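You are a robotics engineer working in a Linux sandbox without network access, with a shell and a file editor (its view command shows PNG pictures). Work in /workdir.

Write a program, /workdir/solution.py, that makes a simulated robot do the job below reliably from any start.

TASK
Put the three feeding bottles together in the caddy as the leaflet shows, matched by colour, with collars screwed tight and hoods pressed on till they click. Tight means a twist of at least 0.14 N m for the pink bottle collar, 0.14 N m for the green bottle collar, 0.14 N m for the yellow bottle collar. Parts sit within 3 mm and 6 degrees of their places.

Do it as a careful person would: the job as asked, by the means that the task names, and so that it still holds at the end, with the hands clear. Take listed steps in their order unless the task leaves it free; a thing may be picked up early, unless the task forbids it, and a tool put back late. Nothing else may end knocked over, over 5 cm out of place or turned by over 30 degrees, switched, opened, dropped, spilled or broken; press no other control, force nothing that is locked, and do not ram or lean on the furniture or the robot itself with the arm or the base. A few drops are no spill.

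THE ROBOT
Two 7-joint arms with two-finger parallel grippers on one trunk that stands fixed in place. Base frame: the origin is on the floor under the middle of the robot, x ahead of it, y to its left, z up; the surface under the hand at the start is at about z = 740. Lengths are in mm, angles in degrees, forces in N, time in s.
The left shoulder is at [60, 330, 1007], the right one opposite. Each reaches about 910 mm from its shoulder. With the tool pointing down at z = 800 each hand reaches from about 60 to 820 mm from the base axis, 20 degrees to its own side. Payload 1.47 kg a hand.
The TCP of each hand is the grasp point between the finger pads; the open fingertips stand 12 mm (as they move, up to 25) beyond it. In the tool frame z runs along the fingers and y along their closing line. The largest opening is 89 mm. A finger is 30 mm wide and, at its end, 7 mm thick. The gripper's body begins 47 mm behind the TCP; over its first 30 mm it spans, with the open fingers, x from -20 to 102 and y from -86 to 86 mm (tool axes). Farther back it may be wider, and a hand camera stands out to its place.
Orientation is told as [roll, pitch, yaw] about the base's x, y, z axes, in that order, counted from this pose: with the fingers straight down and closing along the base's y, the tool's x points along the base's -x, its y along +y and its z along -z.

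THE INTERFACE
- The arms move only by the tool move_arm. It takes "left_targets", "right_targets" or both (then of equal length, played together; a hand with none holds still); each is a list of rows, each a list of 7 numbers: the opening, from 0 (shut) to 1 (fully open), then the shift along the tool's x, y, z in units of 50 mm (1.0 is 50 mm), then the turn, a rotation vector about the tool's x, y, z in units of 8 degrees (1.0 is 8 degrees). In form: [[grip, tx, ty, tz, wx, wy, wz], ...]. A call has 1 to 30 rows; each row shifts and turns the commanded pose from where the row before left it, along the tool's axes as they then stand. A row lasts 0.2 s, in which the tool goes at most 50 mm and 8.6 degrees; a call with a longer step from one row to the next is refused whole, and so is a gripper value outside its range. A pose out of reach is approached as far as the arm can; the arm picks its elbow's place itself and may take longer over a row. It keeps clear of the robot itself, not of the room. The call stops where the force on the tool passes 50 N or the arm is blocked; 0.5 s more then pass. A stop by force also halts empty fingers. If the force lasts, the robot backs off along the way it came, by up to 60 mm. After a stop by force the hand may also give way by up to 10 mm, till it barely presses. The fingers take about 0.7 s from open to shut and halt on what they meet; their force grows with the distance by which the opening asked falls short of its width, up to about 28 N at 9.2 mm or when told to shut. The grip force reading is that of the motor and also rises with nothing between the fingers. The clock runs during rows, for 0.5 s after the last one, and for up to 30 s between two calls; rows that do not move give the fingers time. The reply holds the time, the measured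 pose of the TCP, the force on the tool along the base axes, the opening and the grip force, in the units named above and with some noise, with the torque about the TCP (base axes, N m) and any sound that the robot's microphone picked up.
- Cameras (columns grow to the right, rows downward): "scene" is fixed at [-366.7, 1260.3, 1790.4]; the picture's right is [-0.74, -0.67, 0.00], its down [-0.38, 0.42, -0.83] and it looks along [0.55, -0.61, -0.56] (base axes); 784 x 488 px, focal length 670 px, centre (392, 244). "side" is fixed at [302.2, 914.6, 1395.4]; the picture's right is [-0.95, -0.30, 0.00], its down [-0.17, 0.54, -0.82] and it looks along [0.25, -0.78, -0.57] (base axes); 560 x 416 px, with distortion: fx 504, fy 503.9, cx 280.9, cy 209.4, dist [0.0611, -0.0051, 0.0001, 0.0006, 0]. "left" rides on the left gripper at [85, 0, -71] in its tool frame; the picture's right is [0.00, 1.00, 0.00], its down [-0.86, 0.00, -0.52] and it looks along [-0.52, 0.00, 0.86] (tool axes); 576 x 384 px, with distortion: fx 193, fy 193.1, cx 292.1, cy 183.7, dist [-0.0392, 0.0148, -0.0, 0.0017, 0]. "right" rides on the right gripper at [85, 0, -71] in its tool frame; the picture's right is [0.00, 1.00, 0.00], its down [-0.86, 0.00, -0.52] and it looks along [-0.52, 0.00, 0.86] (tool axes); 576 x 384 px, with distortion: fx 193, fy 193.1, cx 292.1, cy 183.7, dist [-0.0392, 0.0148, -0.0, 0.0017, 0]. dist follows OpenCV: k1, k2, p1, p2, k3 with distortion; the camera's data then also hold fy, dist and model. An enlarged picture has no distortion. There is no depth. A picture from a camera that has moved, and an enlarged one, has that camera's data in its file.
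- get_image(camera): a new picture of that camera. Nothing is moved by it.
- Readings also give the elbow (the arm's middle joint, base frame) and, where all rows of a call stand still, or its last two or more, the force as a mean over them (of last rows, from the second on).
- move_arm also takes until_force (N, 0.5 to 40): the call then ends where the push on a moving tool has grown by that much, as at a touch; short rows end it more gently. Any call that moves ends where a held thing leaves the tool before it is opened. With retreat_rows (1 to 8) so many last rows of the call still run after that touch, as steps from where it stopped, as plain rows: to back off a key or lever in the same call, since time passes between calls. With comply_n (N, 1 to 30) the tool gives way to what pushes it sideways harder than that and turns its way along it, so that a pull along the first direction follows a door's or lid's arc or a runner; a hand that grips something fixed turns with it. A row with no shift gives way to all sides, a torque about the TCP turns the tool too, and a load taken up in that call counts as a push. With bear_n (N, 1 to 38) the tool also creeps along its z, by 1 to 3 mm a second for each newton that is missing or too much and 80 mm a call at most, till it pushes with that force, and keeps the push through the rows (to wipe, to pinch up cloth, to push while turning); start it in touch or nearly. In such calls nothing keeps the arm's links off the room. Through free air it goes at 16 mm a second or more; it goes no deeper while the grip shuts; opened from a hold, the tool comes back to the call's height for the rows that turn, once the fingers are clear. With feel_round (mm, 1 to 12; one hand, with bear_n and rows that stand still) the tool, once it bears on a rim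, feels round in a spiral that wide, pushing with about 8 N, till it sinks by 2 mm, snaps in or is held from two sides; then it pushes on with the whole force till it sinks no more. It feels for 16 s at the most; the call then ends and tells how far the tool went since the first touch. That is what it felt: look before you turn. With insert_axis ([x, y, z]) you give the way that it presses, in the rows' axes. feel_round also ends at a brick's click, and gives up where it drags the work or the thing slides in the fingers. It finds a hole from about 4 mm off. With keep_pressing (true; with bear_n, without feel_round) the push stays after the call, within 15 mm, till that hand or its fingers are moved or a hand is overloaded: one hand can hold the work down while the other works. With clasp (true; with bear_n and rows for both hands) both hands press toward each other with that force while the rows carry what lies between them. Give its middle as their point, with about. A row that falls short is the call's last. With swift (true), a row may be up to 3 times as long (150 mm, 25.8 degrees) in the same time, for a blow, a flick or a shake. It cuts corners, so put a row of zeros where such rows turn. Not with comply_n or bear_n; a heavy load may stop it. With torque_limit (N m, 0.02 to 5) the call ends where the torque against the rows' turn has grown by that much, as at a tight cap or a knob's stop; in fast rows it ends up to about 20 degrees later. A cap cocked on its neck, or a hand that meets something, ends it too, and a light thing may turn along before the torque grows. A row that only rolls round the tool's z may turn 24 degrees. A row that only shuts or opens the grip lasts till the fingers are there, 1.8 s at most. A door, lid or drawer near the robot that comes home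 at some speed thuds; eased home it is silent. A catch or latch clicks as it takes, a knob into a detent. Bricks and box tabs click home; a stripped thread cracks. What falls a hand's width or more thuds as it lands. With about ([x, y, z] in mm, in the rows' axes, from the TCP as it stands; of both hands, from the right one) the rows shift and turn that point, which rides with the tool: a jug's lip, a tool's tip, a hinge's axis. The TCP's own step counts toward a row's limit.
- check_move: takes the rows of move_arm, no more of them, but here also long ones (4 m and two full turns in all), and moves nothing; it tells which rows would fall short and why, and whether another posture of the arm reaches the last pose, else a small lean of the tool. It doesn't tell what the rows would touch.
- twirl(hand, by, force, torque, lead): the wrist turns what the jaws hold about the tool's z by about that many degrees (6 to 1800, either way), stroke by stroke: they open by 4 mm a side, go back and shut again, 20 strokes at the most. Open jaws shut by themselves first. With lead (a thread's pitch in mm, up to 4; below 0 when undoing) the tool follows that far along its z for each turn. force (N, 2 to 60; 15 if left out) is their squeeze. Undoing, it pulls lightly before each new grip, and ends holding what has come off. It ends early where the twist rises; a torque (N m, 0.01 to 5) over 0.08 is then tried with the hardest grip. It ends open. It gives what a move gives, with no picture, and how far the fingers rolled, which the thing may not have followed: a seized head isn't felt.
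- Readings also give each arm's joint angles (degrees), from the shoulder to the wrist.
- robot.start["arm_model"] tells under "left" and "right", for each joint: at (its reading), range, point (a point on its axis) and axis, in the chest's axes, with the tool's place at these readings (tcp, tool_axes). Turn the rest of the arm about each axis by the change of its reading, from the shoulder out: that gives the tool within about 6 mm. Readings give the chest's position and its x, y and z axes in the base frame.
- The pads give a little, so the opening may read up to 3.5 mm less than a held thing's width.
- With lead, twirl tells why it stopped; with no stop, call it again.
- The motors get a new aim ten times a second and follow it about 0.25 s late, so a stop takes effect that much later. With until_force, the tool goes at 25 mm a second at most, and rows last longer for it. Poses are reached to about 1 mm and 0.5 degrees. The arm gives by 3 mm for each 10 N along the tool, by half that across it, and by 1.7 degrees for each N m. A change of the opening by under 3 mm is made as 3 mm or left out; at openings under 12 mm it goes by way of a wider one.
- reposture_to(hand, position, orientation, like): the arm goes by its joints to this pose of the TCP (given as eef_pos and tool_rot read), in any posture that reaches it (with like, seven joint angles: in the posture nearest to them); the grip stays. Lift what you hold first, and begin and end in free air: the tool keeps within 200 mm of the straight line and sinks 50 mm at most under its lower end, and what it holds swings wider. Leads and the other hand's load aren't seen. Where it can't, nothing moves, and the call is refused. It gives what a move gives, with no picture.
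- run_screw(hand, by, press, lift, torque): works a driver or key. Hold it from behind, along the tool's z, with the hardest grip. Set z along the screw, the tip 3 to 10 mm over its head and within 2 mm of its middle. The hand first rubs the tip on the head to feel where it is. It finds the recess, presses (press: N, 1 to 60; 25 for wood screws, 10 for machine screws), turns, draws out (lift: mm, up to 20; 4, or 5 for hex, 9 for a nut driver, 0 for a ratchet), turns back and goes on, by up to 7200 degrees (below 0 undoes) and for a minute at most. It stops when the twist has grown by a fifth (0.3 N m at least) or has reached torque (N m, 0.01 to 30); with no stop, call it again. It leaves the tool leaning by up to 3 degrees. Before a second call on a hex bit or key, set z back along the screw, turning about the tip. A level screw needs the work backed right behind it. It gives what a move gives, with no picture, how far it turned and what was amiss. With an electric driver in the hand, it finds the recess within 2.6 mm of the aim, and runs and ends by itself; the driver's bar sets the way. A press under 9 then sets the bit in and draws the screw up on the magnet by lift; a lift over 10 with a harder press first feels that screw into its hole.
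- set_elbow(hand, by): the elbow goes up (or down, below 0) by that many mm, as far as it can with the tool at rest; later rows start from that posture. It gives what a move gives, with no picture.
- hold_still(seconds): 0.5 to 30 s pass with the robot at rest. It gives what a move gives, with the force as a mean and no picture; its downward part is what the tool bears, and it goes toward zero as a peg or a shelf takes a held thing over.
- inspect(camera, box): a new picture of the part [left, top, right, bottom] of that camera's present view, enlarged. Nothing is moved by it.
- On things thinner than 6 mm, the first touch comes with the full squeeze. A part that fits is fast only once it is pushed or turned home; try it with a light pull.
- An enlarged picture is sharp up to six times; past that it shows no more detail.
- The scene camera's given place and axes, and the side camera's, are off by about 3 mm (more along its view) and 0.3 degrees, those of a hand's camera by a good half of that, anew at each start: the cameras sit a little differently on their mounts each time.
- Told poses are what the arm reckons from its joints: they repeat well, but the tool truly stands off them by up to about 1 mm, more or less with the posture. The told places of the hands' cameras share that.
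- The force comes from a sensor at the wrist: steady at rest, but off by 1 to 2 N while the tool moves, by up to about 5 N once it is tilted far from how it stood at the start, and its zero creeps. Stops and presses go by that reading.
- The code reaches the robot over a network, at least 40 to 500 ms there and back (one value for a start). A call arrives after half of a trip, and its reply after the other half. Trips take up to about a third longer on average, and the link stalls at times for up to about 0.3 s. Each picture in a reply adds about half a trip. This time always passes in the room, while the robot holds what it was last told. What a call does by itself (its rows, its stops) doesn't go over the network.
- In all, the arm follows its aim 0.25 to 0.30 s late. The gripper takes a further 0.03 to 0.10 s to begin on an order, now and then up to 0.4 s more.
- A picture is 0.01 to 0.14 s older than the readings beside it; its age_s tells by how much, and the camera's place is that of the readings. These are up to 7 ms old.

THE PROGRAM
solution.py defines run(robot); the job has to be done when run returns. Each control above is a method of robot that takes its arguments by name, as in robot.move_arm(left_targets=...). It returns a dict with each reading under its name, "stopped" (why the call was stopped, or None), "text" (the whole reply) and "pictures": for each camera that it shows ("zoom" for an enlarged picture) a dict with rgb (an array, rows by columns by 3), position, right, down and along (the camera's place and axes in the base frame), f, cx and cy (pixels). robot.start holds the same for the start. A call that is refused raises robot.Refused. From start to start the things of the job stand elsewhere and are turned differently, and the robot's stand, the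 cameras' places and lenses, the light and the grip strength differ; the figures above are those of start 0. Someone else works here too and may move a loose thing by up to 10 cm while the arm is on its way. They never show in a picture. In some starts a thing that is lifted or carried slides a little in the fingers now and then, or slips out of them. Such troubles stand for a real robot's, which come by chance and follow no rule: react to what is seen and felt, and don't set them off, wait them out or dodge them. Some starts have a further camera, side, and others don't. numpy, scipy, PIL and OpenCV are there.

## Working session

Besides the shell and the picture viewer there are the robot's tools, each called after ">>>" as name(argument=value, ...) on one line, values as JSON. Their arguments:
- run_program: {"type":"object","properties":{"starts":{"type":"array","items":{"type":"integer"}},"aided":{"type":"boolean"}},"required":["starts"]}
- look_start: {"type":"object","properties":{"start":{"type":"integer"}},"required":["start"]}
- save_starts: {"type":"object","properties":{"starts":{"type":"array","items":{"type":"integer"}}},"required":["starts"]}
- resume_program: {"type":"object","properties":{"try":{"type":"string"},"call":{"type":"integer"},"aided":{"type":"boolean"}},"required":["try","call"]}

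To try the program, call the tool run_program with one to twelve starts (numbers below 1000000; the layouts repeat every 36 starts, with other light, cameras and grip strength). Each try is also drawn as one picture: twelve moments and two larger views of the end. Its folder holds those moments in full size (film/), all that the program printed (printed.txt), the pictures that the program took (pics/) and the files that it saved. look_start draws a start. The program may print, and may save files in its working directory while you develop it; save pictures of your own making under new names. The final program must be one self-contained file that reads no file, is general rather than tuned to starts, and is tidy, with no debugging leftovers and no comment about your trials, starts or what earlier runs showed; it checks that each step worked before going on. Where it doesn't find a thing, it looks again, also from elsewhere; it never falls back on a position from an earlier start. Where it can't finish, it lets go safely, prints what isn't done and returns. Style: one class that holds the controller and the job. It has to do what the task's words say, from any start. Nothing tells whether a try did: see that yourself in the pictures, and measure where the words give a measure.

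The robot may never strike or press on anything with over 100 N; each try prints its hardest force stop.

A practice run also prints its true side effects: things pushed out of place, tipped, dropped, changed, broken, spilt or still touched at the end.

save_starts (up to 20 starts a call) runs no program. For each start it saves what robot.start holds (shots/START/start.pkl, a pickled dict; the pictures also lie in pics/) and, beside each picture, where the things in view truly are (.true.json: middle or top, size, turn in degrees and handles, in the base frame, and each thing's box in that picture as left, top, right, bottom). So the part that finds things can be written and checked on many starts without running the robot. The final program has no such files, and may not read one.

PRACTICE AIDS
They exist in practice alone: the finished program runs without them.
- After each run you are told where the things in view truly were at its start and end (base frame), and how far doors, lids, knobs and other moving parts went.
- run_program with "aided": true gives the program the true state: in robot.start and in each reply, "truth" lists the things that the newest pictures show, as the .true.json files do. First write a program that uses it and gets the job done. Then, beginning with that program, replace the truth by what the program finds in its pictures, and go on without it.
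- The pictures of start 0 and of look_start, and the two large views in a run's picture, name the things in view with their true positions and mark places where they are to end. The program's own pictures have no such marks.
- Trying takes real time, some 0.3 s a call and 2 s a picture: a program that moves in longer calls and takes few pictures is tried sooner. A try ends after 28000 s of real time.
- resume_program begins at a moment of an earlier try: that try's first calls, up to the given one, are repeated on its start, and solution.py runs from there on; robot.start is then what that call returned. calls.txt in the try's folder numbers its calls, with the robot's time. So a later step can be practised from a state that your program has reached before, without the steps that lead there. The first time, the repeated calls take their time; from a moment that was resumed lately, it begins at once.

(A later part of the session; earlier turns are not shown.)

```bash
cd /workdir && ls && ls dev tmp | head -100 && wc -l dev/p*.py solution.py
```

```text
dev
pics
runs
shots
solution.py
start0
tmp
dev:
base.py
brief.py
build.py
common.py
debug.py
e1.py
e2.py
e3.py
e4.py
edit.py
exp.py
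kin.py
lg.py
looks.py
mont.py
p1_model.py
p2_vision.py
p3_job.py
p3_old.txt
plans.py
replan.py
resurvey.py
sabotage.py
show.py
sv.py
touches.py
v.py

tmp:
D.pkl
b.py
bdir.py
c1.txt
c2.txt
cal.py
cal1.txt
cal2.txt
dev_020
dev_022
hint.py
hint0.pkl
hint1.pkl
l0.png
l1.png
l2.png
l3.png
l4.png
l5.png
m.png
m1.png
mv.py
pickbias.py
pl1.txt
pl2.txt
rev.py
rev0.pkl
rev1.pkl
scenes0.png
scenes1.png
scenes2.png
v1.txt
v2.txt
why.py
   119 dev/p1_model.py
   355 dev/p2_vision.py
   966 dev/p3_job.py
    36 dev/plans.py
  1570 solution.py
  3046 total
```

```bash
cd /workdir && cat dev/p1_model.py
```

```text
"""Puts three feeding bottles together in their caddy, in the leaflet's order.

Lengths are in mm, angles in degrees, forces in N. Every part is a solid of revolution; it is
found by fitting its outline to the colours in the hand cameras' pictures.
"""
import collections
import contextlib
import functools
import itertools
from types import SimpleNamespace as Record

import cv2
import numpy as np
from scipy.optimize import minimize
from scipy.spatial import ConvexHull
from scipy.spatial.distance import cdist
from scipy.spatial.transform import Rotation

UP = np.array([0.0, 0.0, 1.0])
TABLE = 740.0
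COLOURS = ("pink", "green", "yellow")
STEPS = ("bottle", "tube", "teat", "collar", "hood")
PART_COLOURS = {"tube": "blue", "teat": "yellow"}  # the other parts have their bottle's colour

# Slices from the foot up: (height, radius, height, radius, whether it has the part's colour).
# A "ring" is the coloured mark round a hole of the caddy.
PROFILES = {
    "ring": [(0, 36, 0, 36, 1), (0.2, 31, 0.2, 31, 0)],
    "bottle": [(0, 27, 26.6, 27, 0), (26.6, 27, 58.2, 27, 1), (58.2, 27, 85.5, 27, 0), (85.5, 27, 89.6, 27, 1),
               (89.6, 27, 104, 18.5, 0), (104, 18.5, 121, 18.5, 0)],
    "tube": [(0, 4, 45, 4, 1), (45, 14.5, 50, 14.5, 1), (50, 19, 52.5, 19, 1), (52.5, 9, 66, 9, 1)],
    "teat": [(0, 18.8, 2.2, 18.8, 1), (2.2, 15, 14.5, 12.8, 1), (14.5, 12.8, 20.5, 9, 1), (20.5, 9, 29, 5.2, 1),
             (29, 5.2, 36.5, 6, 1), (36.5, 6, 41, 3.5, 1)],
    "collar": [(0, 25.5, 12.6, 25.5, 1), (12.6, 21.8, 20, 21.8, 1), (12.2, 11.8, 12.2, 11.8, 0)],
    "hood": [(0, 25.3, 31, 25.5, 1), (31, 25.5, 43.5, 20.7, 1), (43.5, 20.7, 50, 14, 1)],
}
# How far from upright a part's axis can come to rest on the table.
RESTS = {"bottle": (0, 90), "tube": (0, 73, 128, 180), "teat": (0, 109),
         "collar": (0, 90, 180), "hood": (0, 90, 119, 180)}
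CADDY_TOP, HOLE_PITCH = TABLE + 30, 95.0
RACK_TOP = TABLE + 52
CELL = 2
PLAN = np.stack(np.meshgrid(np.arange(200.0, 1200, CELL), np.arange(-700.0, 700, CELL), [0.0], indexing="ij"), -1)[:, :, 0]

# Colour classes: hue from, hue to, and the saturations between which a pixel begins to count.
HUES = {"pink": (318, 368, 0.15, 0.29), "green": (90, 142, 0.13, 0.25), "yellow": (27, 58, 0.24, 0.38),
        "blue": (198, 240, 0.22, 0.40), "mint": (138, 178, 0.07, 0.15)}


def unit(v):
    return v / max(np.linalg.norm(v), 1e-9)


def direction(tilt, heading):
    t, h = np.radians([tilt, heading])
    return np.array([np.sin(t) * np.cos(h), np.sin(t) * np.sin(h), np.cos(t)])


def bearing(v):
    return np.degrees(np.arctan2(v[1], v[0]))


def tilt_of(axis):
    return np.degrees(np.arccos(np.clip(axis[2], -1, 1)))


def frame_of(axis):
    """The shortest turn that takes the vertical to this axis."""
    return Rotation.from_rotvec(direction(90, bearing(axis) + 90) * tilt_of(axis), degrees=True).as_matrix()


def pieces_of(profile):
    """A profile's slices as convex sets of points."""
    circle = np.array([direction(90, a) for a in range(0, 360, 12)])
    points = [np.vstack([circle * r0 + UP * z0, circle * r1 + UP * z1]) for z0, r0, z1, r1, _ in profile]
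    return np.array(points), [s[4] for s in profile]


def new_thing(kind, colour, xy, tilt=0.0, heading=0.0):
    """A thing at rest; slot is the colour of the hole it has been put in."""
    t = np.radians(tilt)
    lowest = min(z * np.cos(t) - r * np.sin(t) for s in PROFILES[kind] for z, r in (s[:2], s[2:4]))
    z = CADDY_TOP if kind == "ring" else TABLE - lowest
    points, coloured = PIECES[kind]
    return Record(kind=kind, colour=colour, foot=np.array([xy[0], xy[1], z]), turn=frame_of(direction(tilt, heading)),
                  points=points, coloured=coloured, slot=None, reviewed=False)


def altered(thing, **changes):
    return Record(**{**vars(thing), **changes})


def middle(thing):
    return thing.foot + thing.turn @ thing.points.mean((0, 1))


def points_of(thing):
    return thing.points.reshape(-1, 3) @ thing.turn.T + thing.foot


def upright(thing):
    return thing.turn[2, 2] > 0.99


def apart(a, b):
    return np.linalg.norm((middle(a) - middle(b))[:2])


def block(xy, heading, corners):
    """A convex obstacle from its corners in its own axes."""
    corners = Rotation.from_euler("z", heading, degrees=True).apply(corners) + [xy[0], xy[1], 0]
    return Record(corners=corners, planes=np.unique(ConvexHull(corners).equations.round(6), axis=0))


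def box_corners(length, width, top):
    return list(itertools.product((-length / 2, length / 2), (-width / 2, width / 2), (TABLE - 30, top)))


PIECES = {kind: pieces_of(profile) for kind, profile in PROFILES.items()}
```

```bash
cd /workdir && cat dev/p2_vision.py
```

```text
# ---------------------------------------------------------------- pictures

SHIFTS = np.eye(6)[:3].tolist()
SLIDES = SHIFTS[:2]


def new_view(picture, white, mount):
    """A picture as maps of colour classes; mount is how far the camera sits off its told place."""
    axes = np.array([picture["right"], picture["down"], picture["along"]], float)
    rgb = cv2.GaussianBlur(picture["rgb"].astype(np.float32), (0, 0), 0.6) / white.astype(np.float32)
    hue, saturation, value = cv2.split(cv2.cvtColor(rgb, cv2.COLOR_RGB2HSV))
    vivid = np.clip((saturation * value - 0.05) / 0.05, 0, 1)
    maps = {name: vivid * ((hue - h0) % 360 < h1 - h0) * np.clip((saturation - s0) / (s1 - s0), 0, 1)
            for name, (h0, h1, s0, s1) in HUES.items()}
    maps["dark"] = np.clip((0.72 - value) / 0.3, 0, 1) * (1 - vivid)
    maps["pale"] = np.clip((value - 1.25) / 0.2, 0, 1)
    slope = (np.arange(rgb.shape[0])[:, None] - picture["cy"]) / picture["f"]
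    gripper = ((value < 0.45) & (vivid < 0.8) & (slope > 0.03)) | (slope > 0.66)
    return Record(position=np.array(picture["position"]) + mount @ axes, axes=axes, f=picture["f"],
                  centre=np.array([picture["cx"], picture["cy"]]) - 0.5, maps=maps, saturation=saturation,
                  slope=slope, clear=cv2.dilate(gripper.astype(np.uint8), np.ones((3, 3), np.uint8)) == 0)


def project(view, points):
    local = (points - view.position) @ view.axes.T
    return view.centre + view.f * local[..., :2] / np.maximum(local[..., 2:], 10)


def point_at(view, pixel, z):
    ray = np.append((pixel - view.centre) / view.f, 1) @ view.axes
    return view.position + ray * (z - view.position[2]) / min(ray[2], -0.05)


def fill(image, pixels, value):
    outward = pixels - pixels.mean(0)
    pixels = pixels - 0.5 * outward / (np.hypot(*outward.T)[:, None] + 0.5)  # filling adds half a pixel
    hull = cv2.convexHull(np.clip(pixels * 16, -3e5, 3e5).round().astype(np.int32))
    cv2.fillConvexPoly(image, hull, value, shift=4)


def paint(image, view, thing, corner, coloured=1, plain=0):
    """Draws a thing into the part of a view that begins at the given corner: far slices first, holes last."""
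    pixels = project(view, thing.points @ thing.turn.T + thing.foot) - corner
    eye = (view.position - thing.foot) @ thing.turn[:, 2]
    heights = thing.points[:, :, 2]
    hole = (np.ptp(heights, axis=1) == 0) & np.logical_not(thing.coloured)
    for k in np.argsort(-np.abs(heights.mean(1) - eye) * ~hole):
        fill(image, pixels[k], coloured if thing.coloured[k] else plain)
    return image


def window(view, thing, margin, others=(), blocks=()):
    """The part of a view round a thing, with the pixels that can tell something about it."""
    centre = middle(thing)
    scale = (centre - view.position) @ view.axes[2] / view.f
    if scale * view.f < 30:
        return None
    pixels = project(view, points_of(thing))
    x0, y0 = np.maximum(pixels.min(0) - margin / scale, 0).astype(int)
    x1, y1 = np.minimum(pixels.max(0) + margin / scale, view.clear.shape[::-1]).astype(int)
    if x1 - x0 < 4 or y1 - y0 < 4:
        return None
    part, corner = np.s_[y0:y1, x0:x1], np.array([x0, y0])
    hidden = np.zeros((y1 - y0, x1 - x0), np.uint8)
    distance = np.linalg.norm(centre - view.position)
    others = [t for t in others if t is not thing and (middle(t) - view.position) @ view.axes[2] > 30]
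    nearer = [t.kind != "ring" and np.linalg.norm(middle(t) - view.position) < distance for t in others]
    for other, near in zip(others, nearer):
        if not near and other.colour == thing.colour:
            paint(hidden, view, other, corner)
    paint(hidden, view, thing, corner, 0, 0)
    for other in itertools.compress(others, nearer):
        paint(hidden, view, other, corner, 1, 1)
    for solid in blocks:
        outside = np.array([np.append(p, 1) for p in (view.position, centre)]) @ solid.planes.T > -1
        if not outside.all(0).any():
            fill(hidden, project(view, solid.corners) - corner, 1)
    grown = cv2.dilate(hidden, np.ones((3, 3), np.uint8), iterations=max(1, round(1.2 / scale)))
    return Record(view=view, corner=corner, part=part, scale=scale, colour=view.maps[thing.colour][part],
                  told=(view.clear[part] & (grown == 0)).astype(np.float32))


def windows(views, thing, margin, others=(), blocks=()):
    return [w for w in (window(v, thing, margin, others, blocks) for v in views) if w]


def mask_in(win, thing):
    return paint(np.zeros(win.told.shape, np.uint8), win.view, thing, win.corner)


def likeness(wins, thing):
    """How well a thing's outline agrees with its colour (0 to 1), and how much of it shows (mm2)."""
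    common = shown = spill = strong = 0.0
    for win in wins:
        mask = mask_in(win, thing)
        rim = cv2.distanceTransform(1 - mask, cv2.DIST_L2, 3) * win.scale < 6
        colour = win.colour * win.told * win.scale ** 2
        shown += (mask * win.told).sum() * win.scale ** 2
        common += (mask * colour).sum()
        spill += ((rim - mask) * colour).sum()
        strong += (mask * colour * (win.view.saturation[win.part] > 0.58)).sum()
    score = common / (shown + spill + 30)
    if thing.colour == "yellow" and thing.kind in ("teat", "collar", "hood"):
        score *= 1 if (strong > common / 2) != (thing.kind == "teat") else 0.5
    return score, shown


def fit(wins, thing, ways, stride=3.0):
    """Moves a thing till its outline suits the windows best.

    Each way is six numbers: a shift, and a turn about the thing's middle as a rotation vector."""
    evidence = [cv2.GaussianBlur((2 * w.colour - 1) * w.told, (0, 0), 0.8 / w.scale).astype(np.float32) for w in wins]
    ways, centre = np.array(ways, float), middle(thing)

    def moved(amounts):
        change = amounts @ ways
        turn = Rotation.from_rotvec(change[3:], degrees=True).as_matrix()
        return altered(thing, foot=centre + change[:3] + turn @ (thing.foot - centre), turn=turn @ thing.turn)

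    def misfit(amounts):
        guess = moved(amounts)
        return -sum(float(np.vdot(e, mask_in(w, guess))) * w.scale ** 2 for w, e in zip(wins, evidence))

    best = np.zeros(len(ways))
    for size in (stride, -stride / 3):
        simplex = best + size * np.vstack([np.zeros(len(ways)), np.eye(len(ways))])
        best = minimize(misfit, best, method="Nelder-Mead",
                        options=dict(initial_simplex=simplex, xatol=stride / 40, fatol=np.inf)).x
    return moved(best)


def ways_of(thing):
    """The ways in which a thing can move and still rest as it does."""
    return SLIDES if abs(thing.turn[2, 2]) > 0.9 else SLIDES + [[0, 0, 0, 0, 0, 2]]


def all_ways(thing):
    return SHIFTS + [[0, 0, 0, *across * 2] for across in thing.turn.T[:2]]


def tint_centre(thing):
    """The middle of a thing's largest coloured slice."""
    sizes = np.ptp(thing.points, axis=1).prod(1) * thing.coloured
    return thing.foot + thing.turn @ thing.points[sizes.argmax()].mean(0)


def stands_alone(thing, others):
    centre = tint_centre(thing)
    return all(t.slot or np.linalg.norm((centre - tint_centre(t)) * [1, 1, 0.6]) > 22 for t in others)


def judged(views, thing, ways, others, blocks, margin=20):
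    """How well a thing suits the views once it is fitted to them, and the thing as fitted."""
    thing = fit(windows(views, thing, margin, others, blocks), thing, ways(thing))
    score, shown = likeness(windows(views, thing, 8, others, blocks), thing)
    return score * min(1, shown / 500) * stands_alone(thing, others), thing


def best_scored(results):
    return max(results, key=lambda result: result[0])


def unexplained(view, colour, known):
    """The pixels of a colour that no known thing accounts for."""
    taken = np.zeros(view.clear.shape, np.uint8)
    for thing in known:
        if (middle(thing) - view.position) @ view.axes[2] > 30:
            paint(taken, view, thing, 0, 1, int(thing.kind != "ring"))
    return ((view.maps[colour] > 0.5) & view.clear & (cv2.dilate(taken, np.ones((5, 5), np.uint8)) == 0)).astype(np.uint8)


def spots_of(views, colour, known, blocks):
    """The places in space where several views show an unexplained patch of a colour."""
    masks = [unexplained(view, colour, known) for view in views]
    soft = [cv2.GaussianBlur(mask.astype(np.float32), (0, 0), 3) for mask in masks]
    spots = []
    for view, mask in zip(views, masks):
        _, _, stats, pixels = cv2.connectedComponentsWithStats(mask)
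        for area, pixel in zip(stats[1:, cv2.CC_STAT_AREA], pixels[1:]):
            ray = np.array([point_at(view, pixel, z) for z in np.arange(TABLE + 8, TABLE + 180, 4)])
            area *= ((ray[5] - view.position) @ view.axes[2] / view.f) ** 2
            if 120 < area < 7000 and 150 < ray[5, 0] < 1150 and abs(ray[5, 1]) < 800:
                votes = sum(cv2.remap(s, project(v, ray[None]).astype(np.float32), None, cv2.INTER_LINEAR)[0]
                            for v, s in zip(views, soft))
                spots.append((votes.max(), ray[votes.argmax()]))
    kept = []
    for votes, spot in sorted(spots, key=lambda s: -s[0]):
        outside = all((solid.planes @ np.append(spot, 1)).max() > 3 for solid in blocks)
        if votes > 0.6 and outside and all(np.linalg.norm(spot - other) > 25 for other in kept):
            kept.append(spot)
    return kept[:12]


def resting_at(kind, colour, spot, tilts):
    """The ways in which a part can rest on the table with its colour above or under a spot."""
    things = [new_thing(kind, colour, (0, 0), tilt, heading)
              for tilt in tilts for heading in (range(0, 360, 30) if tilt % 180 else (0,))]
    return [altered(t, foot=t.foot + (spot - tint_centre(t)) * [1, 1, 0]) for t in things]


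def floating_at(kind, colour, spot):
    things = resting_at(kind, colour, spot, (0, 35, 70, 105, 140, 180))
    return [altered(t, foot=t.foot + spot - tint_centre(t)) for t in things]


def best_of(views, guesses, count, ways, others, blocks):
    """Fits the likeliest few of some rough guesses at one spot, and gives the best with its score."""
    wins, tried = windows(views, guesses[0], 50, others, blocks), []
    for guess in sorted(guesses, key=lambda t: -likeness(wins, t)[0]):
        if len(tried) < count and all(guess.turn[:, 2] @ t.turn[:, 2] < 0.7 for t in tried):
            tried.append(guess)
    return best_scored(judged(views, t, ways, others, blocks) for t in tried)


def best_rest(views, thing, others, blocks):
    """The likeliest way in which a thing rests on the table at its place, with its score."""
    results = []
    for tilt in RESTS[thing.kind]:
        guesses = resting_at(thing.kind, thing.colour, tint_centre(thing), [tilt])
        score, guess = best_of(views, guesses, 2 if upright(thing) else 6, ways_of, others, blocks)
        results.append((score + (tilt == 0) * (0.05 if thing.kind == "collar" else 0.015), guess))
    note_rests(results)
    return best_scored(results)


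def true_rest(views, thing, others, blocks):
    """Tries whether a thing rather rests in another way, or is propped up on something."""
    score, rested = best_rest(views, thing, others, blocks)
    free_score, free = best_scored(judged(views, t, all_ways, others, blocks, 12) for t in (thing, rested))
    note_free(free_score, free)
    raised = middle(free)[2] - middle(rested)[2] > 4
    askew = abs(tilt_of(free.turn[:, 2]) - tilt_of(rested.turn[:, 2])) > 12
    propped = (raised or askew) and free_score > score + 0.04 and points_of(free)[:, 2].min() > TABLE - 5
    return free if propped else rested


def guesses_for(views, stage, wanted, known, blocks):
    """The best guess at each unexplained patch of colour, with its score."""
    for colour in sorted({colour for _, colour in wanted}):
        for spot in spots_of(views, colour, known, blocks):
            guesses = []
            for kind in (kind for kind in STEPS if (kind, colour) in wanted):
                rests = (0,) if stage == "standing" else RESTS[kind]
                guesses.append(best_of(views, resting_at(kind, colour, spot, rests), 3, ways_of, known, blocks))
                if stage == "anywhere":
                    score, thing = best_of(views, floating_at(kind, colour, spot), 4, all_ways, known, blocks)
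                    guesses.append((score - 0.05, thing))
            yield best_scored(guesses)


def search(views, wanted, hints, known, blocks):
    """Finds the wanted (kind, colour): the likelier rests first, for what is found explains what it hides."""
    wanted, found = list(wanted), []
    for stage, enough in (("standing", 0.72), ("standing", 0.66), ("hinted", 0.55), ("resting", 0.62), ("anywhere", 0.48)):
        if stage == "hinted":
            guesses = [judged(views, t, all_ways, known + found, blocks) for t in hints if (t.kind, t.colour) in wanted]
        else:
            guesses = list(guesses_for(views, stage, wanted, known + found, blocks))
        for score, thing in sorted(guesses, key=lambda guess: -guess[0]):
            # Collar and teat together look much like a hood.
            doubtful = thing.kind == "hood" and any(t.kind == "teat" and t.slot and apart(t, thing) < 40 for t in known)
            if score > max(enough, 0.77 * doubtful) and (thing.kind, thing.colour) in wanted and stands_alone(thing, found):
                wanted.remove((thing.kind, thing.colour))
                found.append(thing)
    for k, thing in enumerate(found):
        found[k] = true_rest(views, thing, known + found[:k] + found[k + 1:], blocks)
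    return found


def plan_view(views, name, z):
    """How well the views agree (-0.5 to 0.5) that a colour class lies at height z, over the cells of PLAN."""
    total, count = np.zeros((2,) + PLAN.shape[:2], np.float32)
    for view in views:
        pixels = project(view, PLAN + UP * z).astype(np.float32)
        clear = view.clear.astype(np.float32)
        total += cv2.remap((view.maps[name].astype(np.float32) - 0.5) * clear, pixels, None, cv2.INTER_LINEAR)
        count += cv2.remap(clear, pixels, None, cv2.INTER_LINEAR)
    return total / np.maximum(count, 1)


def stencil_scores(image, stencil, heading, reach):
    """How well a stencil suits a plan view at each cell; stencil(x, y) is 1 inside a shape and -1 beside it."""
    x, y = np.meshgrid(*[np.arange(-reach, reach + 1, CELL)] * 2, indexing="ij")
    c, s = direction(90, heading)[:2]
    signs = stencil(c * x + s * y, c * y - s * x)
    weights = (signs > 0) / (signs > 0).sum() - (signs < 0) / (signs < 0).sum()
    return cv2.filter2D(image, -1, weights.astype(np.float32), borderType=cv2.BORDER_CONSTANT)


def best_place(scores_at, headings):
    """The best score of the plan views that scores_at gives for each heading, with its place and heading."""
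    best = (-np.inf, None, None)
    for heading in headings:
        scores = scores_at(heading)
        if scores.max() > best[0]:
            best = scores.max(), PLAN[np.unravel_index(scores.argmax(), scores.shape)], heading
    return best


def find_rings(views):
    """The three coloured rings of the caddy, or nothing."""
    def ring(x, y):
        off = np.abs(np.hypot(x, y) - 33.5)
        return 1.0 * (off < 2.5) - ((off > 5) & (off < 10))

    pink, green, yellow = (stencil_scores(plan_view(views, c, CADDY_TOP), ring, 0, 44) for c in COLOURS)

    def in_a_row(heading):
        pitch = np.round(direction(90, heading)[:2] * HOLE_PITCH / CELL).astype(int)
        return (np.roll(pink, pitch, (0, 1)) + green + np.roll(yellow, -pitch, (0, 1))) / 3

    score, place, heading = best_place(in_a_row, np.arange(0, 360, 1.5))
    note('rings', score, place, heading)
    if score < 0.13:
        return []
    return [altered(new_thing("ring", colour, place + direction(90, heading) * HOLE_PITCH * (k - 1)), slot=colour)
            for k, colour in enumerate(COLOURS)]


def find_fixtures(views):
    """The drying rack and the leaflet's stand as obstacles, as far as they are seen."""
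    def rack(x, y):
        return 2.0 * ((np.abs(x) < 22.5) & (np.abs(y) < 100)) - ((np.abs(x) < 35) & (np.abs(y) < 112))

    def stand(x, y):
        return 2.0 * ((np.abs(x - 30) < 30) & (np.abs(y) < 210)) - ((np.abs(x - 22) < 38) & (np.abs(y) < 260))

    blocks = []
    mint, pale = plan_view(views, "mint", RACK_TOP), plan_view(views, "pale", TABLE + 3)
    score, place, heading = best_place(lambda h: stencil_scores(mint, rack, h, 120), range(-30, 31, 3))
    note('rack', score, place, heading)
    if score > 0.25:
        blocks.append(block(place, heading, box_corners(46, 201, RACK_TOP)))
    score, place, heading = best_place(lambda h: stencil_scores(pale, stand, h, 270), range(-20, 21, 2))
    note('leaf', score, place, heading)
    if score > 0.25:
        side = ((-3, TABLE - 5), (150, TABLE + 268), (200, TABLE - 5))
        blocks.append(block(place, heading, [(x, y, z) for x, z in side for y in (-215, 215)]))
    return blocks


def table_colour(pictures):
    """The colour of the table, which fills most of the upper middle of a survey picture."""
    return np.median(np.concatenate([p["rgb"][120:230, 150:430].reshape(-1, 3) for p in pictures]), 0)


def mount_offset(view, position, frame):
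    """How far a hand camera sits off its told place (in its own axes), judged by the wide open fingertips."""
    tips = [list(itertools.product((-14.5, 14.5), (side * 45.3, side * 52.7), (-30, 11.5))) for side in (-1, 1)]
    fingers = Record(kind="fingers", colour="dark", foot=position, turn=frame, points=np.array(tips), coloured=[1, 1])
    win = window(view, fingers, 8)
    win.told = np.ones_like(win.told) * (view.slope[win.part[0]] < 0.4)
    return view.axes @ (position - fit([win], fingers, SHIFTS, 2.0).foot)
```

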